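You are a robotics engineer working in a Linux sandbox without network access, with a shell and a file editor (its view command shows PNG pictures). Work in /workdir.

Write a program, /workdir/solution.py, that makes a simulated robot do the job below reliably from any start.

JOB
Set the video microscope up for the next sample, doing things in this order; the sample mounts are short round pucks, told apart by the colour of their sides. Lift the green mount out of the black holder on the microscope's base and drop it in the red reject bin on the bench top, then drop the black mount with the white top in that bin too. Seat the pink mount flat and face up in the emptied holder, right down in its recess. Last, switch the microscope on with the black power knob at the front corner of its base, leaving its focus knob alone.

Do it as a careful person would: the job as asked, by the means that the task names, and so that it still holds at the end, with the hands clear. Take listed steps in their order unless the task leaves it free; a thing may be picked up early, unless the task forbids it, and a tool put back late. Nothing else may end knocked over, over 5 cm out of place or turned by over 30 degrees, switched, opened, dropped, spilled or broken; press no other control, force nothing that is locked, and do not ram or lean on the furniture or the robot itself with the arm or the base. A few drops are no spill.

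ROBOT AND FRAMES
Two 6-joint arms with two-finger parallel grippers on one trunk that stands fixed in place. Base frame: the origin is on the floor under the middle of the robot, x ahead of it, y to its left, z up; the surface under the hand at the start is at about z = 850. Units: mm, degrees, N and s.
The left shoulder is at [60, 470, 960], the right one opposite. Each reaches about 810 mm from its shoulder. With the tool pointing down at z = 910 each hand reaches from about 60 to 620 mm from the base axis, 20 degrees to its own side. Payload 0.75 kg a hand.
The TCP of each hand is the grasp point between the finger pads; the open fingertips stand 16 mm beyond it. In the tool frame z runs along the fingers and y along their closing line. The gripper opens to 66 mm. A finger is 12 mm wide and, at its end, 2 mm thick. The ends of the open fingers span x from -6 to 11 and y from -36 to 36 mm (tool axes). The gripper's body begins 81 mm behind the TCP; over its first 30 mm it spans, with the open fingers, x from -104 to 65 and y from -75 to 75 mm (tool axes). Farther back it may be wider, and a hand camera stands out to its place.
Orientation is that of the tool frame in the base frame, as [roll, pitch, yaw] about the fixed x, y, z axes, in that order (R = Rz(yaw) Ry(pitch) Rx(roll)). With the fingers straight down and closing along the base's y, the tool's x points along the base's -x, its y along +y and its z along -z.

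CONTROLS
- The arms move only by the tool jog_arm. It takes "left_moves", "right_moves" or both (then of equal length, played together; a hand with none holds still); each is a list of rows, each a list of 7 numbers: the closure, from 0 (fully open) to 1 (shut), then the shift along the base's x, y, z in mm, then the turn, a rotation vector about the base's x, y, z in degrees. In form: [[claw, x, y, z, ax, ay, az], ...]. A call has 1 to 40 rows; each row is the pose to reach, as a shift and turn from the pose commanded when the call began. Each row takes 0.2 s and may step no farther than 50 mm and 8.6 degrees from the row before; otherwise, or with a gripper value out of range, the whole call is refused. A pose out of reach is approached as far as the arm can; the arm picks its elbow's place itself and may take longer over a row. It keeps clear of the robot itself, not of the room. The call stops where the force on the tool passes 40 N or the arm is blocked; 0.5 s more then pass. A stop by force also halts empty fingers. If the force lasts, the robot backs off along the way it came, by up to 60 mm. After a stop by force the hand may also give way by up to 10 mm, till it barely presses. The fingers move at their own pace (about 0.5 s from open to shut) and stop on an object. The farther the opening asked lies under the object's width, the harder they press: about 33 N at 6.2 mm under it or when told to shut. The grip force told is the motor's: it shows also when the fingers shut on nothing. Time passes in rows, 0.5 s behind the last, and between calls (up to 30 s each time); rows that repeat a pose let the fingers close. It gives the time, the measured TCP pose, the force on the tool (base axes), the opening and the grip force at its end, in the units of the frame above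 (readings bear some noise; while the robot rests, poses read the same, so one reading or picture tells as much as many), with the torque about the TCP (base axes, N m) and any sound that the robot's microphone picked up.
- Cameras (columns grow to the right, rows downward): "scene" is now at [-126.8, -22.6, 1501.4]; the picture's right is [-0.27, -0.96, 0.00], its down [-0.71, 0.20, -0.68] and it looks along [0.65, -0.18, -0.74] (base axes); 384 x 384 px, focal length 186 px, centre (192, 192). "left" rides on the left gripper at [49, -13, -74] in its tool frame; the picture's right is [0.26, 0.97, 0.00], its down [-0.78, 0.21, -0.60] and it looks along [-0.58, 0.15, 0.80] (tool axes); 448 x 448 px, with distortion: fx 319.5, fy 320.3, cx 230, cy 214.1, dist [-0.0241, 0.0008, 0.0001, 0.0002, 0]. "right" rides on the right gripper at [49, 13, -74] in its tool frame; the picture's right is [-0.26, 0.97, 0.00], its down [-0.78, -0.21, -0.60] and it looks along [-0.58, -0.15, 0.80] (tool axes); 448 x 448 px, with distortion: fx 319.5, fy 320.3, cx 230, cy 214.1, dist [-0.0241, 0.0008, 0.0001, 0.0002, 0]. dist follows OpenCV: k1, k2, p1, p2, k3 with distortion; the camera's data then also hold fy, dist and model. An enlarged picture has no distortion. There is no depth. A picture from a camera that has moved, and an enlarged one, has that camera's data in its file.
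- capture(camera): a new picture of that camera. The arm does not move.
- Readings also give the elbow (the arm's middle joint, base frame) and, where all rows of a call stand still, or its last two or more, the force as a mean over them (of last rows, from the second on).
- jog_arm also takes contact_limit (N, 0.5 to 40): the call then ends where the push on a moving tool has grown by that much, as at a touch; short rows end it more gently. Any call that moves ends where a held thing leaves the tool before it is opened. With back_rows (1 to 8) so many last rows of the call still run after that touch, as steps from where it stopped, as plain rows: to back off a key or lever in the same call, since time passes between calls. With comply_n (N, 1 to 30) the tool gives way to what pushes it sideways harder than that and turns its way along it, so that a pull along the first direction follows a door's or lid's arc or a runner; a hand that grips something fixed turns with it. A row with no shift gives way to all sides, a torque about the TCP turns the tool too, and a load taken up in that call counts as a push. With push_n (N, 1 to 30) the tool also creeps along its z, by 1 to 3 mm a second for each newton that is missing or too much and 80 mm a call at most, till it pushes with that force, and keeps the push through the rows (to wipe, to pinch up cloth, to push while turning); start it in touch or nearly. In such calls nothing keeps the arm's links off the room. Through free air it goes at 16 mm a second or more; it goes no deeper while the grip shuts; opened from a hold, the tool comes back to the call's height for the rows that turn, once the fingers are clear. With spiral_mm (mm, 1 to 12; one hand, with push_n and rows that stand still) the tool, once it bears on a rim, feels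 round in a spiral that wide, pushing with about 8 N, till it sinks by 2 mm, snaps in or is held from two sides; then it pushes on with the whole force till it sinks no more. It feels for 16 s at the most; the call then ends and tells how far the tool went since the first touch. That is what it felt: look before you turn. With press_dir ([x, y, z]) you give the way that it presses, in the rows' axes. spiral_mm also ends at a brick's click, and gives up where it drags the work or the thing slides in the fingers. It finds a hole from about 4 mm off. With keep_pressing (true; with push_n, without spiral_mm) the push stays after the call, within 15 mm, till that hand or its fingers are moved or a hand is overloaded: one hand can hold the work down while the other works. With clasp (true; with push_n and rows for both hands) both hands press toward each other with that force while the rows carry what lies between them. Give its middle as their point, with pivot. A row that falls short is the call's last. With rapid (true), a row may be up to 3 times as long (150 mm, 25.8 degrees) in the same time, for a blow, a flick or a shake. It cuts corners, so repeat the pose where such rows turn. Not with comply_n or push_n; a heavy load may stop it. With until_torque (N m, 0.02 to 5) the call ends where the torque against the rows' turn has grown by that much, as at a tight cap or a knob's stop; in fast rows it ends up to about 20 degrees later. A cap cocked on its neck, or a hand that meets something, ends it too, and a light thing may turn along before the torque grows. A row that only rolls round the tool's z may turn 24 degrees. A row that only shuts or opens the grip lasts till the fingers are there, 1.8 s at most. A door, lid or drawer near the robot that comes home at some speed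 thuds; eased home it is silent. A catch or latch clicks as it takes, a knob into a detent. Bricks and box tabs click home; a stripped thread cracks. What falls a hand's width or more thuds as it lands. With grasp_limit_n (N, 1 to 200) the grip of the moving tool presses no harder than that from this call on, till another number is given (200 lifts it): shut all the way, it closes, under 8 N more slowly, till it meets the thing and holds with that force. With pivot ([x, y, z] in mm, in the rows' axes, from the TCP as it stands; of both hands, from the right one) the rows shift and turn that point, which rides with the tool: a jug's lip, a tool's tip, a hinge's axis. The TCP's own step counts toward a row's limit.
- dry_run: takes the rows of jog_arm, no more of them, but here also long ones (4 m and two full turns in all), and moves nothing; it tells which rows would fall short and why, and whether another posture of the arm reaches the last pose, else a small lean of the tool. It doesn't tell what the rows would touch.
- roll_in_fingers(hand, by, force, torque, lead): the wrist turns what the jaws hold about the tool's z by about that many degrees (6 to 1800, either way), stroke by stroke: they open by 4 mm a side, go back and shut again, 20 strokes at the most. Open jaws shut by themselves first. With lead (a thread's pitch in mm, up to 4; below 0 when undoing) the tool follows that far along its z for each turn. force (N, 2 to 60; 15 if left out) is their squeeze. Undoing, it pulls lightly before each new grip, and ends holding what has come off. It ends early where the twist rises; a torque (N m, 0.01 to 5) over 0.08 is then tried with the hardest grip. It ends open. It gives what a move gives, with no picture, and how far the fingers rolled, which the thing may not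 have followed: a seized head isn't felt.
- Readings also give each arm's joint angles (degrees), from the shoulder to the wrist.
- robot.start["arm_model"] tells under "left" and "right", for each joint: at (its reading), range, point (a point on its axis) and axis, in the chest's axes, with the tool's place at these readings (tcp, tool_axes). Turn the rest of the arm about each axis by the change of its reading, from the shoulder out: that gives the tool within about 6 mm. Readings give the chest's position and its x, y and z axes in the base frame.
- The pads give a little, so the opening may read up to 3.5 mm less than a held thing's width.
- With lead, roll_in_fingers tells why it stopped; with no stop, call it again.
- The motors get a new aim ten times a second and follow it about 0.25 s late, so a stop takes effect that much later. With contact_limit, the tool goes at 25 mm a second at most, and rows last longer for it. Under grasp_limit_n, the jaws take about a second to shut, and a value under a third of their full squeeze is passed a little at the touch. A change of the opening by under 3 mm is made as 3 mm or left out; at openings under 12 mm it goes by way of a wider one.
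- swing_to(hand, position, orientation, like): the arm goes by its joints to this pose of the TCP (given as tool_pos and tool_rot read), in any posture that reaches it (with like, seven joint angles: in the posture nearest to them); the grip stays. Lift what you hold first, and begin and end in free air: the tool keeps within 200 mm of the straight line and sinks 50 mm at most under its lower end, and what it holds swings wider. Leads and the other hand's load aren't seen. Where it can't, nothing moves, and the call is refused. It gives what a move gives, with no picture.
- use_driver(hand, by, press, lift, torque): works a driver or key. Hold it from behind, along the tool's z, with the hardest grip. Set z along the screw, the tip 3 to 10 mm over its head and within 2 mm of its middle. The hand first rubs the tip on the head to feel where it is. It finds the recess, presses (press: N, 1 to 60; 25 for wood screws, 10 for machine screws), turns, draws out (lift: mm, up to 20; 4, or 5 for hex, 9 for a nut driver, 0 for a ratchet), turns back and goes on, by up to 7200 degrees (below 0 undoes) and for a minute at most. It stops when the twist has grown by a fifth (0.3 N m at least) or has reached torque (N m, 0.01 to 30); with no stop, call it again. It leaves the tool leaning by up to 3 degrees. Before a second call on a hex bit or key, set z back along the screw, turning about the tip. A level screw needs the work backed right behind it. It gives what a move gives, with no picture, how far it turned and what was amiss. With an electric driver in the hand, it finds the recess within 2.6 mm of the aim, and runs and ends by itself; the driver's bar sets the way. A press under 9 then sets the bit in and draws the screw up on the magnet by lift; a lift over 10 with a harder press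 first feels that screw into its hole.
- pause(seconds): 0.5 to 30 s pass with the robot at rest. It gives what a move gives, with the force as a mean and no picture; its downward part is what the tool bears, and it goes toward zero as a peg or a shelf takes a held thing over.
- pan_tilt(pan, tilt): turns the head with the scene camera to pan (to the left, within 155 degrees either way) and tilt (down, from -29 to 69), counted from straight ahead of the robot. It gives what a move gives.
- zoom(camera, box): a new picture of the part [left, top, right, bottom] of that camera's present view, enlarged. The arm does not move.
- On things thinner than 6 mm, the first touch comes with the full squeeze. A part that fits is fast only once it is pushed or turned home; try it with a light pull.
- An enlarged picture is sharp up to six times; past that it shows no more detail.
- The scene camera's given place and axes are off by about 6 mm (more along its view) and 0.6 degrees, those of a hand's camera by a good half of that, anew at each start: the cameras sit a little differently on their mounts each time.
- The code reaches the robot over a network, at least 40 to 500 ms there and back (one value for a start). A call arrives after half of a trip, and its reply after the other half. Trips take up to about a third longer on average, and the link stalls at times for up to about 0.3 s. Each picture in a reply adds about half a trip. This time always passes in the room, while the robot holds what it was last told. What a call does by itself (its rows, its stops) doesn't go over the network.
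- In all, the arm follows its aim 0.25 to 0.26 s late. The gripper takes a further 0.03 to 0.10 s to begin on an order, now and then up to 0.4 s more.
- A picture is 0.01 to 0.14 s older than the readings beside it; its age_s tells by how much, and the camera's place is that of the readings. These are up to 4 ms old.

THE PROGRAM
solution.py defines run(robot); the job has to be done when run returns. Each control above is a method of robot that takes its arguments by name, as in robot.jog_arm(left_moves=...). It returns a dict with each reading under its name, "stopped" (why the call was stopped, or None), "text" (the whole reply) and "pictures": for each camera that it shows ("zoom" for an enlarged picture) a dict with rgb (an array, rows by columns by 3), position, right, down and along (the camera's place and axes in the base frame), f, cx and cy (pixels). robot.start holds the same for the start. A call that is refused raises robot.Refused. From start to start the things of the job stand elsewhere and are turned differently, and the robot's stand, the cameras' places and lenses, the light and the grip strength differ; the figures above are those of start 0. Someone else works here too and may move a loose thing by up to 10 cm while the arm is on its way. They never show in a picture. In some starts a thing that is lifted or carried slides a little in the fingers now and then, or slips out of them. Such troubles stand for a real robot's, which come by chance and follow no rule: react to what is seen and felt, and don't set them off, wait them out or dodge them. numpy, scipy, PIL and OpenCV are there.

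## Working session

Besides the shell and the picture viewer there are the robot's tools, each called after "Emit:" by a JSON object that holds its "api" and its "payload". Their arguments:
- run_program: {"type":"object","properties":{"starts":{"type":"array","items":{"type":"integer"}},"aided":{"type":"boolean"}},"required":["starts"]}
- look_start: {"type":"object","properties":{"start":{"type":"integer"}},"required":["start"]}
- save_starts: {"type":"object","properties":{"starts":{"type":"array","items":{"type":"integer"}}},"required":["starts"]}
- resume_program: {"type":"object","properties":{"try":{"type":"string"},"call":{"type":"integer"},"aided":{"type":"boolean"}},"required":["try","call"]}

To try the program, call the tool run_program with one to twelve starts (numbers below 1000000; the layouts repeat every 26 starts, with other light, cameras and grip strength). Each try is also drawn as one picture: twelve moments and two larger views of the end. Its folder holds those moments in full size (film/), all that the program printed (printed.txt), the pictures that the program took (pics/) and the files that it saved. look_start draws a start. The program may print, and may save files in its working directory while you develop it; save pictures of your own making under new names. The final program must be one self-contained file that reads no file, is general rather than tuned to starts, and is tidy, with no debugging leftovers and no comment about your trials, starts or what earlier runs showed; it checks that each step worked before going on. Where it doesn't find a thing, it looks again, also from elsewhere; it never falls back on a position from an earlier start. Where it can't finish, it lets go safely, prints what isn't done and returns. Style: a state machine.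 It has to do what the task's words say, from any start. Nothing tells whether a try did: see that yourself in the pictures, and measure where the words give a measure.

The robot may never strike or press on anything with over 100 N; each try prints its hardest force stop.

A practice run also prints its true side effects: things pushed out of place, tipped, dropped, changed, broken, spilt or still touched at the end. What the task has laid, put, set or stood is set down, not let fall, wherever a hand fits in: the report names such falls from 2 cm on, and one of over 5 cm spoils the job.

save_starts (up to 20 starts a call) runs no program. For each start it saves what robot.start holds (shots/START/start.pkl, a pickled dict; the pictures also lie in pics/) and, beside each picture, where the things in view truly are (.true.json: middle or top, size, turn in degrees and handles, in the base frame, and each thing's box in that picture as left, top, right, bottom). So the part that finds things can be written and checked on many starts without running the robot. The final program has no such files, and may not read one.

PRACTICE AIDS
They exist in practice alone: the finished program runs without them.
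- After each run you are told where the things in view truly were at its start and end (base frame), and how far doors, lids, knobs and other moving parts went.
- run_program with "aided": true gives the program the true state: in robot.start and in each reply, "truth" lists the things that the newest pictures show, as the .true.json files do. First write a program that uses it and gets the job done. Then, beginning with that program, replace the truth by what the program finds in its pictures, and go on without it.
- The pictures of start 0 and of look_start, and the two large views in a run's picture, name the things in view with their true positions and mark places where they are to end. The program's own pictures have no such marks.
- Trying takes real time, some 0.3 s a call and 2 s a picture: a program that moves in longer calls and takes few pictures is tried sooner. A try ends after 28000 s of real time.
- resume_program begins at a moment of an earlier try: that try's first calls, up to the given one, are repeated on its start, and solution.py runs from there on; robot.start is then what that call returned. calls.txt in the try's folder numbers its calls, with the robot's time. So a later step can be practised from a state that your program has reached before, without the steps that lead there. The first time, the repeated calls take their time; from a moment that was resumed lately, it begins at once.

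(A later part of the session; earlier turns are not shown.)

View /workdir/dev/m.png

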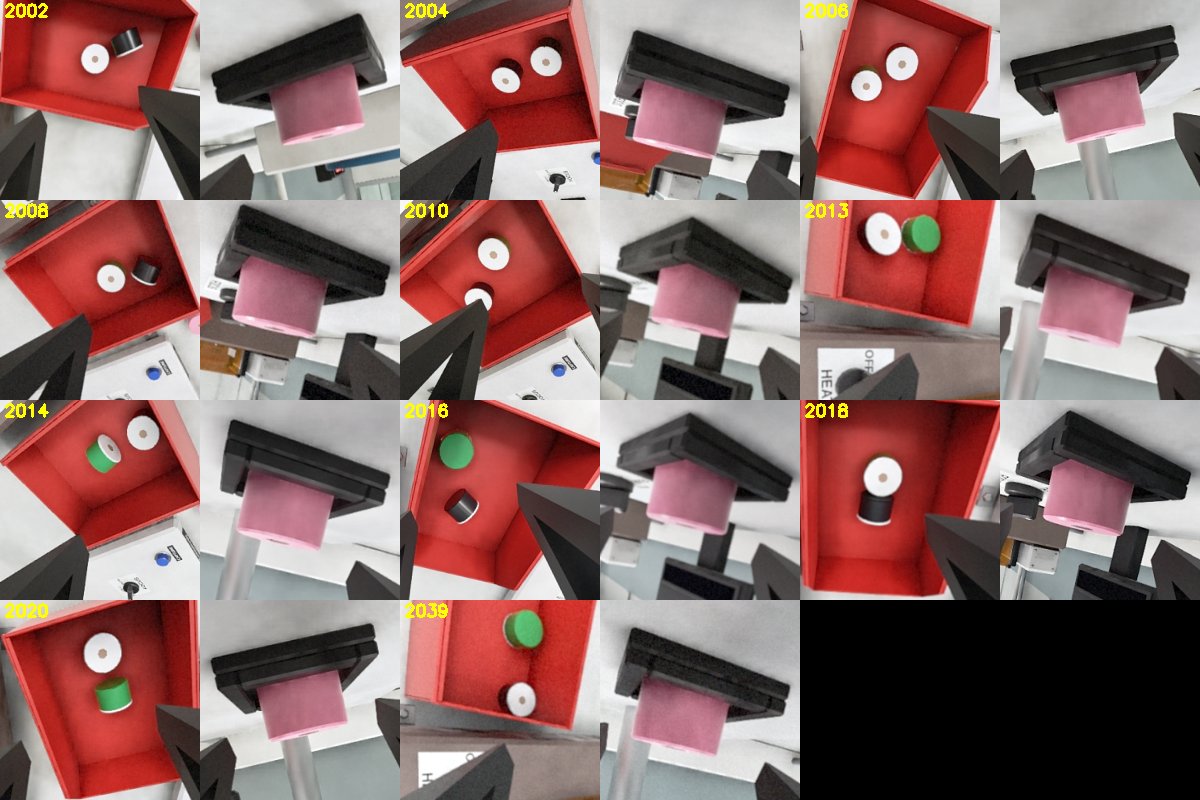

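```bash
cd /workdir/dev && cat src/00_head.py src/10_geom.py src/20_models.py src/30_vision.py
```

```text
"""Sets the video microscope up for the next sample.

A state machine works through the four steps of the job: the green mount and then the black one
go in the reject bin, the pink one is seated in the holder, and the power knob is turned on.
The scene camera finds the things. Each hand camera, by fitting the microscope's known shape to
its pictures, tells where its hand truly is, and checks every grip, drop and seating.
"""

from collections import Counter, namedtuple
from copy import copy
from enum import Enum, auto
from functools import partial
from itertools import product

import cv2
import numpy as np
from scipy.spatial import ConvexHull
from scipy.spatial.transform import Rotation

# ------------------------------------------------------------------------------------------
# Poses: 4 x 4 matrices, in mm; angles are in degrees
# ------------------------------------------------------------------------------------------

UP = np.array([0.0, 0.0, 1.0])


def turn(vector):
    return cv2.Rodrigues(np.radians(np.asarray(vector, float)))[0]


def turn_of(matrix):
    return Rotation.from_matrix(matrix).as_rotvec(degrees=True)


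def rot_z(angle):
    c, s = np.cos(np.radians(angle)), np.sin(np.radians(angle))
    return np.array([[c, -s, 0], [s, c, 0], [0, 0, 1.0]])


def rot_y(angle):
    c, s = np.cos(np.radians(angle)), np.sin(np.radians(angle))
    return np.array([[c, 0, s], [0, 1.0, 0], [-s, 0, c]])


def pose(place=(0, 0, 0), axes=None):
    result = np.eye(4)
    result[:3, 3] = place
    if axes is not None:
        result[:3, :3] = axes
    return result


def inverse(a):
    return pose(-a[:3, :3].T @ a[:3, 3], a[:3, :3].T)


def apply(a, points):
    return np.asarray(points, float) @ a[:3, :3].T + a[:3, 3]


def shifted(a, shift):
    return pose(a[:3, 3] + shift, a[:3, :3])


def nudged(a, step):
    """The pose shifted by step[:3] and turned about its own origin by step[3:]."""
    return pose(a[:3, 3] + step[:3], turn(step[3:]) @ a[:3, :3])


def step_between(a, b):
    return np.r_[b[:3, 3] - a[:3, 3], turn_of(b[:3, :3] @ a[:3, :3].T)]


def norm(vector):
    return float(np.linalg.norm(vector))


def bearing(vector):
    return float(np.degrees(np.arctan2(vector[1], vector[0])))


def angle_between(a, b):
    return float(np.degrees(np.arccos(np.clip(np.dot(a, b) / norm(a) / norm(b), -1, 1))))


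def wrapped(angle):
    return (angle + 180) % 360 - 180


def within(point, xs, ys, margin=0.0):
    return xs[0] - margin < point[0] < xs[1] + margin and ys[0] - margin < point[1] < ys[1] + margin


def spread(*sigmas):
    return np.diag(np.square(np.array(sigmas, float)) + 1e-8)


class Solid:
    """A convex piece of a thing. colour names the test that its pixels pass, if there is one; gloss
    is how far in from its outline it mirrors other colours."""

    def __init__(self, corners, colour=None, name="", gloss=0.0):
        self.corners = np.array(corners, float)
        self.planes = np.unique(ConvexHull(self.corners).equations.round(6), axis=0)
        self.middle = self.corners.mean(axis=0)
        self.radius = np.linalg.norm(self.corners - self.middle, axis=1).max()
        self.low, self.high = self.corners.min(axis=0), self.corners.max(axis=0)
        self.colour, self.name, self.gloss = colour, name, gloss

    def entry(self, eye, rays, margin=0.0):
        """How many times its length each ray goes before it enters the solid grown by margin."""
        result = np.full(len(rays), np.inf)
        off_axis = np.linalg.norm(np.cross(self.middle - eye, rays), axis=1)
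        near = off_axis < (self.radius + 2 * abs(margin)) * np.linalg.norm(rays, axis=1)
        if near.any():
            height = self.planes[:, :3] @ eye + self.planes[:, 3] - margin
            slope = rays[near] @ self.planes[:, :3].T
            slope[slope == 0] = 1e-9
            enter = np.where(slope < 0, -height / slope, 0).max(axis=1)
            leave = np.where(slope > 0, -height / slope, np.inf).min(axis=1)
            result[near] = np.where(enter < leave, enter, np.inf)
        return result

    def distance(self, points):
        """A lower bound of the distance of each point, below zero inside."""
        return (points @ self.planes[:, :3].T + self.planes[:, 3]).max(axis=1)


def box(xs, ys, zs):
    return [(x, y, z) for x in xs for y in ys for z in zs]


def chamfered(xs, ys, zs, cut):
    inner = [(low + cut, high - cut) for low, high in (xs, ys, zs)]
    return box(xs, *inner[1:]) + box(inner[0], ys, inner[2]) + box(*inner[:2], zs)


def cylinder(radius, zs, x=0.0, y=0.0, sides=36):
    angles = np.arange(sides) * 2 * np.pi / sides
    return [(x + radius * np.cos(a), y + radius * np.sin(a), z) for a in angles for z in zs]


class Body:
    """A rigid thing: its solids and its pose in the base frame."""

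    def __init__(self, solids, at):
        self.solids = solids
        self.at = at

    @property
    def place(self):
        return self.at[:3, 3]

    @property
    def yaw(self):
        return bearing(self.at[:3, 0])

    @property
    def corners(self):
        return apply(self.at, np.vstack([solid.corners for solid in self.solids]))

    def local(self, points):
        return apply(inverse(self.at), points)


# ------------------------------------------------------------------------------------------
# Shapes of the things of the job and of the hand
# ------------------------------------------------------------------------------------------

BENCH_Z = 850.0
MOUNT_RADIUS, MOUNT_HEIGHT = 18.85, 26.0
TWO_TONED = ("green", "black")      # these mounts have a white face

# The microscope's frame has its origin on the bench under the holder, x toward its back.
BASE_TOP, RECESS_FLOOR, HOLDER_TOP = 35.0, 41.0, 46.9
RECESS_HALF, HOLDER_HALF, HOLDER_CUT = 22.0, 30.0, 1.15
BASE_XS, BASE_YS = (-143, 222), (-219, 115)
BENCH_FRONT = -316
POWER_KNOB = (-100.0, 70.0, BASE_TOP)
FOCUS_KNOB = (0.0, -120.0, BASE_TOP)
CAPTURE_BUTTON = (-100.0, -170.0, 43.0)
KNOB_OFF, KNOB_ON = 45.0, -45.0
BAR_TOP = 23.5

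BIN_HEIGHT = 99.0
BIN_XS, BIN_YS = (-104, 103), (-69.5, 69.5)


def knob_solids(at, name):
    return [Solid(apply(at, cylinder(16.2, (0, 7.2))), "black", name),
            Solid(apply(at, box((-15.8, 15.8), (-3.8, 3.8), (6, BAR_TOP))), "black", name + " bar")]


def microscope_solids():
    outer, inner, wall = (-HOLDER_HALF, HOLDER_HALF), RECESS_HALF, (RECESS_FLOOR, HOLDER_TOP)
    holder = [chamfered(outer, outer, (BASE_TOP, RECESS_FLOOR), HOLDER_CUT)]
    for side in ((inner, outer[1]), (outer[0], -inner)):
        holder += [chamfered(side, outer, wall, HOLDER_CUT), chamfered(outer, side, wall, HOLDER_CUT)]
    return [Solid(corners, "black", "holder") for corners in holder] + [
        Solid(box(BASE_XS, BASE_YS, (0, BASE_TOP)), None, "base"),
        Solid(cylinder(34, (169, 189)), None, "ring light"),
        Solid(cylinder(21.6, (189, 345)), "black", "tube"),
        Solid(box((-26, 26), (-26, 26), (345, 400)), None, "head"),
        Solid(box((10, 175), (-25, 25), (200, 290)), None, "clamp"),
        Solid(cylinder(13, (BASE_TOP, 460), 150, sides=8), None, "post"),
        Solid(box((142.2, 151), (-248, -70.1), (99.3, 237.7)), "black", "monitor"),
        Solid(box((149, 167), (-178.2, -139.9), (BASE_TOP, 140)), "black", "monitor"),
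        Solid(cylinder(10.7, (38, 46), *CAPTURE_BUTTON[:2]), "blue", "button"),
        *knob_solids(pose(FOCUS_KNOB, rot_z(60)), "focus")]


def neighbour_solids():
    """The room of the instruments to both sides of the microscope and its bin."""
    return [Solid(box((-170, 300), (-900, -452), (0, 92))), Solid(box((-150, 300), (-900, -478), (0, 170))),
            Solid(box((-185, 300), (275, 700), (0, 150)))]


def bin_solids():
    """An open parts bin; its low end leans out toward its own x."""
    (back, front), (right, left), foot, lip = BIN_XS, BIN_YS, 87, 54
    profile = ((back, 0), (back, BIN_HEIGHT), (62, BIN_HEIGHT), (front, lip), (foot, 0))
    pieces = [box((back, foot), BIN_YS, (0, 3)), box((back, back + 3), BIN_YS, (0, BIN_HEIGHT))]
    pieces += [[(x, y, z) for x, z in profile for y in ys] for ys in ((right, right + 3), (left - 3, left))]
    labelled_end = box((foot - 3, foot), BIN_YS, (0,)) + box((front - 3, front), BIN_YS, (lip,))
    return [Solid(corners, "red", "bin") for corners in pieces + [labelled_end]]


class Mount(Body):
    """A sample mount; its frame is at its middle, with z toward its face."""

    def __init__(self, colour, at):
        half, cut = MOUNT_HEIGHT / 2, 0.9
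        top = half - 2.2 * (colour in TWO_TONED)
        side = cylinder(MOUNT_RADIUS, (cut - half, top - cut)) + cylinder(MOUNT_RADIUS - cut, (-half, top))
        solids = [Solid(side, colour, colour, gloss=1.2)]
        if colour in TWO_TONED:
            solids.append(Solid(cylinder(MOUNT_RADIUS - 0.3, (top, half + 0.5)), "white", "face"))
        super().__init__(solids, at)
        self.colour = colour

    def posed(self, at):
        """The same mount at another pose."""
        other = copy(self)
        other.at = at
        return other

    @property
    def axis(self):
        return self.at[:3, 2]

    @property
    def lying(self):
        return abs(self.axis[2]) < 0.5

    @property
    def by_its_ends(self):
        """Whether a mount that is posed in the tool frame has its flat ends against the fingers."""
        return abs(self.axis[1]) > 0.7

    @property
    def depth(self):
        """How far its lowest point is below its middle."""
        upright = min(abs(self.axis[2]), 1.0)
        return MOUNT_HEIGHT / 2 * upright + MOUNT_RADIUS * np.sqrt(1 - upright ** 2)

    def askew(self, at):
        """By how much the fingers of a tool at that pose turn a lying mount as they close on it."""
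        return self.lying * ((bearing(at[:3, 1]) - bearing(self.axis) + 45) % 90 - 45)

    def gripped(self, at):
        """The mount in the frame of a tool that has closed on it at that pose."""
        held = self.posed(inverse(at) @ pose(self.place, rot_z(self.askew(at)) @ self.at[:3, :3]))
        held.at[1, 3] = 0.0
        return held


def finger_solids(opening, colour=None):
    solids = []
    for side in (-1, 1):
        tip, waist, root = (box(xs, [side * (opening / 2 + y) for y in ys], (z,)) for xs, ys, z in (
            ((-1.8, 8.1), (0, 1.7), 16), ((-18.3, 16.9), (4.5, 23.4), -30), ((-30, 26), (5, 30), -60)))
        solids += [Solid(tip + waist, colour, "finger"), Solid(waist + root, None, "finger")]
    return solids


def skin(corners, gap):
    """Points over a solid given by eight corners in the order of box()."""
    grid = np.array(corners, float).reshape(2, 2, 2, 3)
    for axis in range(3):
        low, high = np.take(grid, 0, axis), np.take(grid, 1, axis)
        count = int(np.linalg.norm(high - low, axis=-1).max() // gap) + 2
        grid = np.moveaxis(np.linspace(low, high, count), 0, axis)
    inner = np.zeros(grid.shape[:3], bool)
    inner[1:-1, 1:-1, 1:-1] = True
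    return grid[~inner]


def hand_parts(opening, housing):
    """The corners of the hand's parts in the tool frame; housing is the pose of its camera's housing there."""
    block = pose((-82.5, 0, -104.7), rot_y(25))
    return [*(solid.corners for solid in finger_solids(opening)),
            *(box((-22, 22), (s * opening / 2, s * (opening / 2 + 26)), (-81, -60)) for s in (-1, 1)),
            box((-25, 28), (-75, 75), (-122, -81)),
            box((-32, 32), (-35, 35), (-235, -122)),
            apply(block, box((-21, 21), (-21, 21), (-23, 0))),
            apply(housing, box((-8, 8), (-8, 8), (-16, 0)))]


def hand_points(opening, housing):
    """Points all over the hand, closer together toward the fingertips."""
    return np.vstack([skin(corners, 9 if k < 4 or k > 7 else 14 if k < 7 else 24)
                      for k, corners in enumerate(hand_parts(opening, housing))])

# ------------------------------------------------------------------------------------------
# Seeing: colour tests, and fitting the outlines of solids to a picture
# ------------------------------------------------------------------------------------------

def has_colour(colour, rgb, loosely=False):
    """Tests white-balanced pixels (the bench is about 1) for a colour; loosely allows for gloss and shade."""
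    r, g, b = rgb[..., 0], rgb[..., 1], rgb[..., 2]
    most, least = np.maximum(np.maximum(r, g), b), np.minimum(np.minimum(r, g), b)
    if colour == "black":
        return (most < (0.56 if loosely else 0.33)) & (most - least < 0.07 + 0.02 * loosely)
    if colour == "white":
        return (least > (0.5 if loosely else 0.72)) & (most - least < 0.14)
    if colour == "green":
        if loosely:
            return (g > 1.15 * r + 0.015) & (g > 1.06 * b + 0.01)
        return (g > 1.35 * r + 0.03) & (g > 1.15 * b + 0.02)
    if colour == "pink":
        if loosely:
            return (r > 1.1 * g + 0.02) & (b > g + 0.07 * (r - g)) & (b < r) & (r > 0.12)
        return (r > 1.17 * g + 0.02) & (b > g + 0.12 * (r - g) + 0.008) & (b < r) & (r > 0.2)
    if colour == "red":
        return (r > (1.25 if loosely else 1.5) * g + 0.04) & (np.abs(g - b) < 0.12 * (r - g) + 0.015) & (r > 0.13)
    if colour == "blue":
        return (b > (1.3 if loosely else 1.7) * r + 0.05) & (b > (1.3 if loosely else 1.6) * g + 0.03)
    raise ValueError(colour)


class View(Body):
    """A picture with its camera; at is the camera's pose (right, down, along)."""

    def __init__(self, picture):
        axes = np.column_stack([picture["right"], picture["down"], picture["along"]])
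        super().__init__([], pose(picture["position"], Rotation.from_matrix(axes).as_matrix()))
        self.focal = np.array([picture["f"], picture.get("fy", picture["f"])], float)
        self.centre = np.array([picture["cx"], picture["cy"]], float) - 0.5
        self.dist = np.array(picture.get("dist", np.zeros(5)), float)
        rgb = np.asarray(picture["rgb"], np.float32)
        self.size = np.array(rgb.shape[1::-1])
        sample = rgb[::3, ::3].reshape(-1, 3)
        low, high = np.percentile(sample.min(axis=1), [86, 97])
        bright = sample[(sample.min(axis=1) >= low) & (sample.min(axis=1) <= high)]
        self.rgb = rgb / np.maximum(np.median(bright, axis=0), 1)
        self.riders = []        # bodies that move with the camera, posed in its frame
        self.anchored = False   # whether its pose has been fitted to the microscope
        self.held_score = 0.0   # how well it shows the mount in the fingers

    def riding(self):
        return [Body(rider.solids, self.at @ rider.at) for rider in self.riders]

    def to_pixels(self, flat):
        k1, k2, p1, p2, k3 = self.dist
        x, y = flat[..., 0], flat[..., 1]
        rr = np.minimum(x * x + y * y, 4.0)
        radial = 1 + rr * (k1 + rr * (k2 + rr * k3))
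        bent = np.stack([x * radial + 2 * p1 * x * y + p2 * (rr + 2 * x * x),
                         y * radial + 2 * p2 * x * y + p1 * (rr + 2 * y * y)], axis=-1)
        return bent * self.focal + self.centre

    def project(self, points):
        local = self.local(points)
        return self.to_pixels(local[..., :2] / np.maximum(local[..., 2:], 1.0))

    def shows(self, points, border=0):
        pixels = self.project(points)
        return np.all((pixels >= border) & (pixels <= self.size - 1 - border), axis=-1)

    def visible(self, points, bodies, margin=0.0):
        """Which of the points are in the picture with none of the bodies, grown by margin, before them."""
        seen = self.shows(points, border=2) & (self.local(points)[:, 2] > 1)
        for body in bodies + self.riding():
            for piece in body.solids:
                seen &= piece.entry(body.local(self.place), (points - self.place) @ body.at[:3, :3], margin) >= 1
        return seen

    def ray(self, pixels):
        pixels = np.asarray(pixels, float)
        flat = (pixels - self.centre) / self.focal
        for _ in range(4):
            flat = flat + (pixels - self.to_pixels(flat)) / self.focal
        direction = np.concatenate([flat, np.ones_like(flat[..., :1])], axis=-1) @ self.at[:3, :3].T
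        return direction / np.linalg.norm(direction, axis=-1, keepdims=True)

    def on_level(self, pixel, z):
        """Where the ray through the pixel meets the height z; None if it never does."""
        direction = self.ray(pixel)
        length = (z - self.place[2]) / direction[2] if abs(direction[2]) > 1e-3 else -1
        return self.place + length * direction if length > 0 else None

    def scale(self, point):
        """Pixels per mm at that point."""
        return self.focal[0] / max(float((point - self.place) @ self.at[:3, 2]), 1.0)

    def colours_at(self, pixels):
        pixels = np.asarray(pixels, np.float32)
        return cv2.remap(self.rgb, pixels[..., 0], pixels[..., 1], cv2.INTER_LINEAR,
                         borderMode=cv2.BORDER_REPLICATE)

    def patches(self, colour, least_area):
        """The connected patches of that colour, largest first, as arrays of pixels."""
        mask = has_colour(colour, cv2.GaussianBlur(self.rgb, (0, 0), 0.8)).astype(np.uint8)
        for rider in self.riding():
            for solid in rider.solids:
                hull = cv2.convexHull(self.project(apply(rider.at, solid.corners)).astype(np.int32))
                cv2.fillConvexPoly(mask, hull, 0)
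                cv2.polylines(mask, [hull], True, 0, 8)
        mask = cv2.morphologyEx(mask, cv2.MORPH_OPEN, np.ones((3, 3), np.uint8))
        count, labels, stats, _ = cv2.connectedComponentsWithStats(mask)
        large = [i for i in range(1, count) if stats[i, cv2.CC_STAT_AREA] >= least_area]
        found = [np.argwhere(labels == i)[:, ::-1].astype(float) for i in large]
        return sorted(found, key=len, reverse=True)

    def outline(self, body, solid, bodies):
        """Points (base frame) along the visible outline of a solid, with outward picture normals."""
        corners = apply(body.at, solid.corners)
        local = self.local(corners)
        nothing = np.zeros((0, 3)), np.zeros((0, 2))
        if local[:, 2].min() < 8:
            return nothing
        flat = local[:, :2] / local[:, 2:] * self.focal[0]
        ring = cv2.convexHull(flat.astype(np.float32), returnPoints=False).ravel()
        start, end = ring, np.roll(ring, -1)
        sides = flat[end] - flat[start]
        lengths = np.linalg.norm(sides, axis=1) + 1e-9
        ends = np.cumsum(lengths)
        gap = max(np.clip(ends[-1] / 60, 2.5, 6.0), ends[-1] / 500)
        along = np.arange(gap / 2, ends[-1], gap)
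        side = np.searchsorted(ends, along)
        part = 1 - (ends[side] - along) / lengths[side]
        near, far = local[start[side], 2], local[end[side], 2]
        part = part * near / (part * near + (1 - part) * far)
        points = corners[start[side]] + part[:, None] * (corners[end[side]] - corners[start[side]])
        normals = np.column_stack([sides[side, 1], -sides[side, 0]]) / lengths[side, None]
        keep = self.shows(points, border=4)
        beside = points + (normals @ self.at[:3, :2].T) * near[:, None] * 2.5 / self.focal[0]
        for other, margin in [(b, -0.3) for b in bodies] + [(b, 1.5) for b in self.riding()]:
            eye = other.local(self.place)
            rays, past = (points - self.place) @ other.at[:3, :3], (beside - self.place) @ other.at[:3, :3]
            for piece in other.solids:
                if piece is not solid and keep.any():
                    keep[keep] = piece.entry(eye, rays[keep], margin) >= 1
                    if piece.colour == solid.colour:
                        keep[keep] = np.isinf(piece.entry(eye, past[keep]))
        return points[keep], normals[keep]

    def render(self, body, bodies):
        """A grid of pixels over the body's place in the picture: the pixels, the colour of the
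        foremost solid at each, where that is the body, and where the body is, hidden or not."""
        corners = np.clip(self.project(body.corners), -self.size, 2 * self.size)
        low, high = corners.min(axis=0), corners.max(axis=0)
        grid = np.linspace(low - 0.15 * (high - low), high + 0.15 * (high - low), 44)
        pixels = np.stack(np.meshgrid(grid[:, 0], grid[:, 1]), axis=-1).reshape(-1, 2)
        rays = self.ray(pixels)
        nearest, front = np.full(len(rays), np.inf), np.full(len(rays), "", "U8")
        covered, own = np.zeros(len(rays), bool), np.zeros(len(rays), bool)
        others = [(b, 0.0) for b in bodies if b is not body] + [(b, 1.0) for b in self.riding()]
        for other, margin in [(body, 0.0)] + others:
            for piece in other.solids:
                depth = piece.entry(other.local(self.place), rays @ other.at[:3, :3], margin)
                first = depth < nearest
                nearest[first], own[first] = depth[first], other is body
                front[first] = piece.colour or ("black" if margin else "")
                covered |= first & (other is body)
        return pixels, front, own, covered

    def likeness(self, body, bodies):
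        """How well the picture shows the body where it is posed, from 1 down, and which share of
        the body is in sight."""
        pixels, front, own, covered = self.render(body, bodies)
        colours = self.colours_at(pixels[None])[0]
        inside = np.all((pixels >= 0) & (pixels <= self.size - 1), axis=1)
        main, seen = body.solids[0].colour, own & inside
        spill = (inside & ~own & (front != main) & has_colour(main, colours)).sum()
        scores = []
        for colour in set(front[seen]):
            part = seen & (front == colour)
            if colour == main or part.sum() > 0.2 * seen.sum():
                scores.append((part & has_colour(colour, colours, loosely=True)).sum()
                              / (part.sum() + spill * (colour == main)))
        return min(scores, default=0.0) * (main in front[seen]), seen.sum() / max(covered.sum(), 1)

    def centre_on(self, body, bodies, patch):
        """Slides the body on its level until its main colour lies on the patch."""
        for _ in range(2):
            pixels, front, own, _ = self.render(body, bodies)
            shown = own & (front == body.solids[0].colour) & np.all((pixels >= 0) & (pixels < self.size), axis=1)
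            if shown.any():
                pixel = self.project(body.place) + patch.mean(axis=0) - pixels[shown].mean(axis=0)
                place = self.on_level(pixel, body.place[2])
                if place is not None:
                    body.at = pose(place, body.at[:3, :3])

    def turned_onto(self, body, span=9.0):
        """The camera's pose, turned by up to span so that the body's outline fits the picture best."""
        tilts, rolls = np.linspace(-span, span, 25), np.linspace(-span, span, 7)
        turns = Rotation.from_rotvec(box(tilts, tilts, rolls), degrees=True).as_matrix()
        scores = np.zeros(len(turns))
        for solid in body.solids:
            points, normals = self.outline(body, solid, [body]) if solid.colour else ([], [])
            if len(points):
                mask = cv2.GaussianBlur(has_colour(solid.colour, self.rgb).astype(np.float32), (0, 0), 1.5)
                local = self.local(points[::2]) @ turns
                pixels = self.to_pixels(local[..., :2] / np.maximum(local[..., 2:], 1.0))
                inner, outer = (cv2.remap(mask, (pixels + side * normals[::2]).astype(np.float32), None,
                                          cv2.INTER_NEAREST, borderMode=cv2.BORDER_REPLICATE) for side in (-3, 3))
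                scores += (inner - outer).sum(axis=1) / np.sqrt(len(points))
        return self.at @ pose(axes=turns[scores.argmax()])

    def find_edges(self, points, normals, solid, reach):
        """Along each normal, the step out of the solid's colour: (found, pixels)."""
        pixels, colour = self.project(points), solid.colour
        fringe = int(2 * solid.gloss * self.scale(points.mean(axis=0)))
        offsets = np.arange(-reach - 4 - fringe / 2, reach + 4.25, 0.5)
        lines = pixels[:, None] + offsets[None, :, None] * normals[:, None]
        aside = normals[:, None, ::-1] * (1, -1)
        profile = sum(self.colours_at(lines + side * aside) for side in (-1, 0, 1)) / 3

        def at(values, step):
            return values[:, 8 + fringe + step:len(offsets) - 8 + step]

        inner, outer = (sum(at(profile, side * k) for k in (5, 6, 7)) / 3 for side in (-1, 1))
        deep = sum(at(profile, -k - fringe) for k in (5, 6, 7)) / 3
        contrast = np.linalg.norm(outer - inner, axis=2)
        before, slope, after = (np.linalg.norm(at(profile, k + 2) - at(profile, k - 2), axis=2) for k in (-1, 0, 1))
        steps = (slope >= before) & (slope > after) & (slope > 0.4 * contrast) & (contrast > (0.1 if fringe else 0.2))
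        steps &= has_colour(colour, deep, loosely=True)
        if colour == "white":
            steps &= outer.sum(axis=2) < inner.sum(axis=2)
        elif colour == "black":
            steps &= (outer.sum(axis=2) > 1.5 * deep.sum(axis=2)) & ~has_colour(colour, outer)
        else:
            steps &= ~has_colour(colour, outer)
        steps &= np.all((at(lines, 0) > 3) & (at(lines, 0) < self.size - 4), axis=2)
        offsets = at(offsets[None], 0)[0]
        merit = slope / (1 + np.square(offsets / reach)) if solid.gloss else reach + 1 - np.abs(offsets)
        chosen = np.arange(len(points)), np.where(steps, merit, -1).argmax(axis=1)
        before, slope, after = before[chosen], slope[chosen], after[chosen]
        peak = np.clip(0.25 * (after - before) / (2 * slope - before - after + 1e-6), -0.25, 0.25)
        return steps[chosen], pixels + (offsets[chosen[1]] + peak)[:, None] * normals

    def fit(self, shown, bodies, free, reaches, begin_at=None):
        """Moves what is in free (body or view: covariance of its pose) until the coloured solids of
        the bodies in shown have their outlines on the picture's edges. bodies may hide them."""
        order = list(free)
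        priors = [body.at.copy() for body in order]
        bodies = bodies + [body for body in shown if body not in bodies]
        if begin_at is not None:
            self.at = begin_at
        belief = np.zeros((6 * len(order),) * 2)
        for i, body in enumerate(order):
            belief[6 * i:6 * i + 6, 6 * i:6 * i + 6] = np.linalg.inv(free[body])
        for reach in reaches:
            edges, expected = [], 0
            for body in shown:
                for solid in body.solids:
                    if solid.colour:
                        points, normals = self.outline(body, solid, bodies)
                        if len(points):
                            found, pixels = self.find_edges(points, normals, solid, reach)
                            edges.append((body, body.local(points[found]), normals[found], pixels[found]))
                            expected += len(points)
            for _ in range(4):
                information, hits = belief.copy(), 0
                pull = belief @ np.concatenate([step_between(b.at, p) for b, p in zip(order, priors)])
                for body, local, normals, pixels in edges:
                    points = apply(body.at, local)
                    miss = np.sum((pixels - self.project(points)) * normals, axis=1)
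                    seen = self.local(points)
                    slope = np.column_stack([normals, -np.sum(normals * seen[:, :2], axis=1) / seen[:, 2]])
                    slope = (slope * self.focal[0] / seen[:, 2:]) @ self.at[:3, :3].T
                    jacobian = np.zeros((len(points), len(pull)))
                    for i, other in enumerate(order):
                        if other is body or other is self:
                            lever = np.radians(np.cross(points - other.place, slope))
                            sign = -1 if other is self else 1
                            jacobian[:, 6 * i:6 * i + 6] = sign * np.hstack([slope, lever])
                    weight = 0.5 / (1 + np.square(miss / (0.4 * reach))) ** 2
                    information += jacobian.T @ (jacobian * weight[:, None])
                    pull += jacobian.T @ (weight * miss)
                    hits += np.sum(np.abs(miss) < 1.0 + 0.35 * self.scale(body.place))
                step = np.linalg.solve(information, pull)
                for i, body in enumerate(order):
                    body.at = nudged(body.at, step[6 * i:6 * i + 6])
        remaining = np.linalg.inv(information)
        steps = np.concatenate([step_between(b.at, p) for b, p in zip(order, priors)])
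        return Match(hits, expected, np.sqrt(steps @ belief @ steps),
                     {body: remaining[6 * i:6 * i + 6, 6 * i:6 * i + 6] for i, body in enumerate(order)})


class Match:
    """What a fit found: how many outline points lie on edges and how many were expected; how many
    standard deviations it moved things; and the covariances that remain."""

    def __init__(self, hits, expected, surprise, doubts):
        self.hits, self.expected, self.surprise, self.doubts = hits, expected, surprise, doubts
        self.share = hits / max(expected, 12)
```

```bash
cd /workdir/dev && cat src/40_arm.py
```

```text
# ------------------------------------------------------------------------------------------
# One arm: kinematics, what its pictures tell of its true pose, and moves against its friction
# ------------------------------------------------------------------------------------------

UPPER_ARM, FOREARM, HAND = np.array([59.55, 0.0, 300.0]), 300.0, 199.8
JOINT_LOW = np.array([-120, -60, 8, -160, 12, -168.0])
JOINT_HIGH = np.array([120, 68, 165, 160, 122, 168.0])
FULL_OPENING = 66.0

# A joint trails its command: by SAG at the middle of a dead band that is SLACK wide each way.
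SAG = np.array([0.0, -1.15, -0.4, 0.0, 0.0, 0.0])
SLACK = np.array([0.18, 1.0, 0.45, 0.28, 0.28, 0.25])
FINE = np.array([0.03, 0.04, 0.06, 0.2, 0.12, 0.3])

# The readings' errors: joint offsets, a shift of the whole arm, and a rest that fades as it moves.
OFFSET_SIGMAS, SHIFT_SIGMAS = (2.0, 0.7, 0.7, 3.5, 1.5, 2.0), (9.0, 9.0, 2.0)
REST_SIGMAS = (1.5, 1.5, 1.5, 0.4, 0.4, 0.4)


class Trouble(Exception):
    """A step did not work out; the job looks again and goes on from what it finds."""


def is_smooth(path):
    """Whether a path of joint angles has no gaps and no leaps."""
    return all(joints is not None for joints in path) and np.abs(np.diff(path, axis=0)).max(initial=0) < 30


class Arm:
    def __init__(self, robot, side):
        self.robot, self.side = robot, side
        self.sign = 1 if side == "right" else -1
        self.shoulder = np.array([60.0, -470.0 * self.sign, 960.0])
        self.error = np.zeros(15)
        self.doubt = spread(*OFFSET_SIGMAS, *SHIFT_SIGMAS, *REST_SIGMAS)
        self.slack = SLACK.copy()
        self.lead = np.zeros(6)     # where each joint's command lies in its dead band
        self.joints = None
        self.read(robot.start)
        self.joints_at_look = self.joints
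        self.first_view = View(robot.start["pictures"][side])
        self.camera = self.housing = inverse(self.forward(self.joints)) @ self.first_view.at
        self.camera_set = self.calibrated = False
        self.claw = 1 - min(self.opening / FULL_OPENING, 1.0)
        self.held = None            # the Mount in the fingers, posed in the tool frame

    # Kinematics

    def links(self, joints):
        """The elbow, the wrist and the tool's axes."""
        s = self.sign
        axes = rot_z(s * joints[0]) @ rot_y(joints[1])
        elbow = self.shoulder + axes @ UPPER_ARM
        axes = axes @ rot_y(joints[2])
        wrist = elbow + FOREARM * axes[:, 2]
        return elbow, wrist, axes @ rot_z(s * joints[3]) @ rot_y(joints[4]) @ rot_z(s * joints[5])

    def forward(self, joints):
        _, wrist, axes = self.links(joints)
        return pose(wrist + HAND * axes[:, 2], axes)

    def stretch(self, at):
        return norm(at[:3, 3] - HAND * at[:3, 2] - self.shoulder)

    def solve(self, at):
        """The joint angles for a tool pose, elbow up and wrist bent forward; None if too far."""
        wrist = at[:3, 3] - HAND * at[:3, 2] - self.shoulder
        upper = norm(UPPER_ARM)
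        cosine = (wrist @ wrist - upper ** 2 - FOREARM ** 2) / (2 * upper * FOREARM)
        if abs(cosine) >= 1:
            return None
        bend, crank = np.arccos(cosine), np.arctan2(UPPER_ARM[0], UPPER_ARM[2])
        shoulder = np.degrees(np.arctan2(norm(wrist[:2]), wrist[2]) - crank
                              - np.arctan2(FOREARM * np.sin(bend), upper + FOREARM * cosine))
        elbow = np.degrees(bend + crank)
        rest = (rot_z(bearing(wrist)) @ rot_y(shoulder + elbow)).T @ at[:3, :3]
        return np.array([self.sign * bearing(wrist), shoulder, elbow, self.sign * bearing(rest[:, 2]),
                         angle_between(rest[:, 2], UP), self.sign * bearing((-rest[2, 0], rest[2, 1]))])

    def true_pose(self, joints, error=None):
        error = self.error if error is None else error
        return nudged(self.forward(joints + error[:6]), error[9:] + np.r_[error[6:9], 0, 0, 0])

    def joints_for(self, at):
        """The readings at which the tool truly has that pose; None where the arm should not go."""
        joints = self.solve(nudged(at, -self.error[9:] - np.r_[self.error[6:9], 0, 0, 0]))
        if joints is None:
            return None
        joints = joints - self.error[:6]
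        return joints if np.all((joints > JOINT_LOW) & (joints < JOINT_HIGH)) else None

    @property
    def at(self):
        return self.true_pose(self.joints)

    def solids(self):
        """Rough shapes of the arm as it stands, in the base frame."""
        elbow, wrist, _ = self.links(self.joints + self.error[:6])
        block = np.array(box(*[(-34, 34)] * 3), float)
        parts = [np.vstack([a + block, b + block]) for a, b in ((self.shoulder, elbow), (elbow, wrist))]
        parts += [apply(self.at, corners) for corners in hand_parts(self.opening, self.housing)]
        return [Solid(corners) for corners in parts]

    # Readings and pictures

    def read(self, reply):
        axes = Rotation.from_euler("xyz", reply[self.side + "_tool_rot"], degrees=True).as_matrix()
        told = np.delete(np.array(reply[self.side + "_joint angles"], float), 2)
        joints = self.solve(pose(reply[self.side + "_tool_pos"], axes))
        if joints is None or np.abs(joints - told).max() > 2:
            joints = told
        self.joints = joints
        self.opening = float(reply[self.side + "_gripper_width"])

    def read_at_rest(self, reply):
        """Reads a reply to a call that left the joints' commands as they were."""
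        before = self.joints
        self.read(reply)
        self.lead = np.clip(self.lead - (self.joints - before), -self.slack, self.slack)

    def rest(self):
        self.read_at_rest(self.robot.pause(seconds=0.5))

    def take_view(self):
        """A picture of the hand camera, posed where the camera is believed to be."""
        self.rest()
        view = View(self.robot.capture(camera=self.side)["pictures"][self.side])
        keep = np.exp(-np.sqrt((norm(self.joints - self.joints_at_look) + 0.3) / 60))
        fade = np.r_[np.ones(9), np.full(6, keep)]
        self.error = self.error * fade
        self.doubt = self.doubt * np.outer(fade, fade)
        self.doubt[9:, 9:] += (1 - keep ** 2) * spread(*REST_SIGMAS)
        self.joints_at_look = self.joints
        if not self.camera_set:
            self.set_camera(view)
        return self.posed_view(view, self.at)

    def posed_view(self, view, at):
        """The hand camera's view with the tool at that pose."""
        view = copy(view)
        view.at = at @ self.camera
        view.riders = [Body(finger_solids(self.opening), inverse(self.camera))]
        return view

    def set_camera(self, view):
        """Finds how the camera truly sits in its housing from the outlines of the open fingers."""
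        view.at = self.camera
        fingers = Body(finger_solids(self.opening, "black"), np.eye(4))
        match = view.fit([fingers], [], {view: spread(3, 3, 4, 0.05, 0.05, 0.05)}, (30, 16, 8, 4, 2))
        if match.share > 0.5:
            self.camera, self.camera_set = view.at, True

    def camera_slopes(self):
        base = self.at @ self.camera
        return np.column_stack([step_between(base, self.true_pose(self.joints, self.error + step) @ self.camera)
                                for step in 0.01 * np.eye(15)]) / 0.01

    def camera_doubt(self):
        slopes = self.camera_slopes()
        return slopes @ self.doubt @ slopes.T

    def learn(self, camera_at, remaining):
        """Takes in the camera's pose as fitted to a picture, with the covariance that remains."""
        slopes, before = self.camera_slopes(), self.camera_doubt()
        gain = self.doubt @ slopes.T @ np.linalg.inv(before)
        for _ in range(2):
            self.error = self.error + gain @ step_between(self.at @ self.camera, camera_at)
        self.doubt = self.doubt - gain @ (before - remaining) @ gain.T

    # Moves

    def line(self, start, goal, gap=10.0):
        """Joint angles along a straight move of the tool; None if it leaves the arm's range."""
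        step = step_between(start, goal)
        count = int(max(norm(step[:3]) / gap, norm(step[3:]) / 4)) + 1
        path = [self.joints_for(nudged(start, step * (i + 1) / count)) for i in range(count)]
        return path if is_smooth(path) else None

    def timed(self, path, speed):
        """The path cut into rows of at most speed mm, easing in and out."""
        path = np.array([self.joints, *path])
        poses = [self.forward(joints) for joints in path]
        steps = [step_between(a, b) for a, b in zip(poses, poses[1:])]
        lengths = [max(norm(s[:3]), 5 * norm(s[3:]), 4 * np.abs(d).max(), 1e-6)
                   for s, d in zip(steps, np.diff(path, axis=0))]
        marks = np.r_[0, np.cumsum(lengths)]
        rows, done = [], 0.0
        while done < marks[-1]:
            done = min(done + min(speed, 5 + done, 2.5 + 0.45 * (marks[-1] - done)), marks[-1])
            rows.append(np.array([np.interp(done, marks, column) for column in path.T]))
        return rows

    def follow(self, path, speed):
        """Runs along a path of joint angles, each joint's command leading it through its friction.
        Returns why the robot stopped short, or None."""
        rows = self.timed(path, speed)
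        while rows:
            start, lead_before = self.joints, self.lead
            aim, lead, heading = start.copy(), self.lead.copy(), np.zeros(6)
            origin = last = self.forward(start + lead + SAG)
            moves = []
            while rows and len(moves) < 36:
                going = np.abs(rows[0] - aim) > FINE
                heading[going] = np.sign(rows[0] - aim)[going]
                aim[going] = rows.pop(0)[going]
                lead[going] = (heading * self.slack)[going]
                step = step_between(last, self.forward(aim + lead + SAG))
                pieces = int(max(norm(step[:3]) / 46, norm(step[3:]) / 8)) + 1
                for i in range(pieces):
                    row = step_between(origin, nudged(last, step * (i + 1) / pieces))
                    moves.append([float(value) for value in (self.claw, *row)])
                last = nudged(last, step)
            reply = self.robot.jog_arm(**{self.side + "_moves": moves + moves[-1:]})
            self.read(reply)
            if reply["stopped"]:
                self.lead = np.zeros(6)
                return reply["stopped"]
            self.note_friction(start, lead_before, aim + lead, heading)
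        return None

    def note_friction(self, start, lead_before, command, heading):
        """Keeps track of the dead bands from how each joint answered its command."""
        trailing = command - self.joints
        moved = (self.joints - start) * heading > FINE
        crossed = moved & (lead_before * heading < 0) & (np.abs(self.joints - start) < 6)
        stuck = ~moved & (trailing * heading > self.slack)
        extra = (trailing * heading - self.slack) / 2
        self.slack = np.clip(self.slack + np.where(crossed | stuck, 0.6 * extra, 0), 0.4 * SLACK, 1.8 * SLACK)
        self.lead = np.where(moved, heading * self.slack, np.clip(trailing, -self.slack, self.slack))

    def run(self, path, speed):
        if path is None:
            raise Trouble(f"the {self.side} arm cannot reach there")
        stopped = self.follow(path, speed)
        if self.held and self.opening < MOUNT_HEIGHT - 6:
            colour, self.held = self.held.colour, None
            raise Trouble(f"the {colour} mount slipped out of the fingers")
        if stopped:
            raise Trouble(f"the {self.side} arm was stopped: {stopped}")

    def go(self, goal, speed=12.0, tolerance=3.0, tries=3):
        """A straight move, made good until the tool is within tolerance of the goal."""
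        for _ in range(tries):
            self.run(self.line(self.at, goal), speed)
            if norm(self.at[:3, 3] - goal[:3, 3]) < tolerance:
                return

    def set_opening(self, opening):
        self.claw = 1 - min(float(opening) / FULL_OPENING, 1.0)
        self.read_at_rest(self.robot.jog_arm(**{self.side + "_moves": [[self.claw, 0, 0, 0, 0, 0, 0]] * 4}))
```

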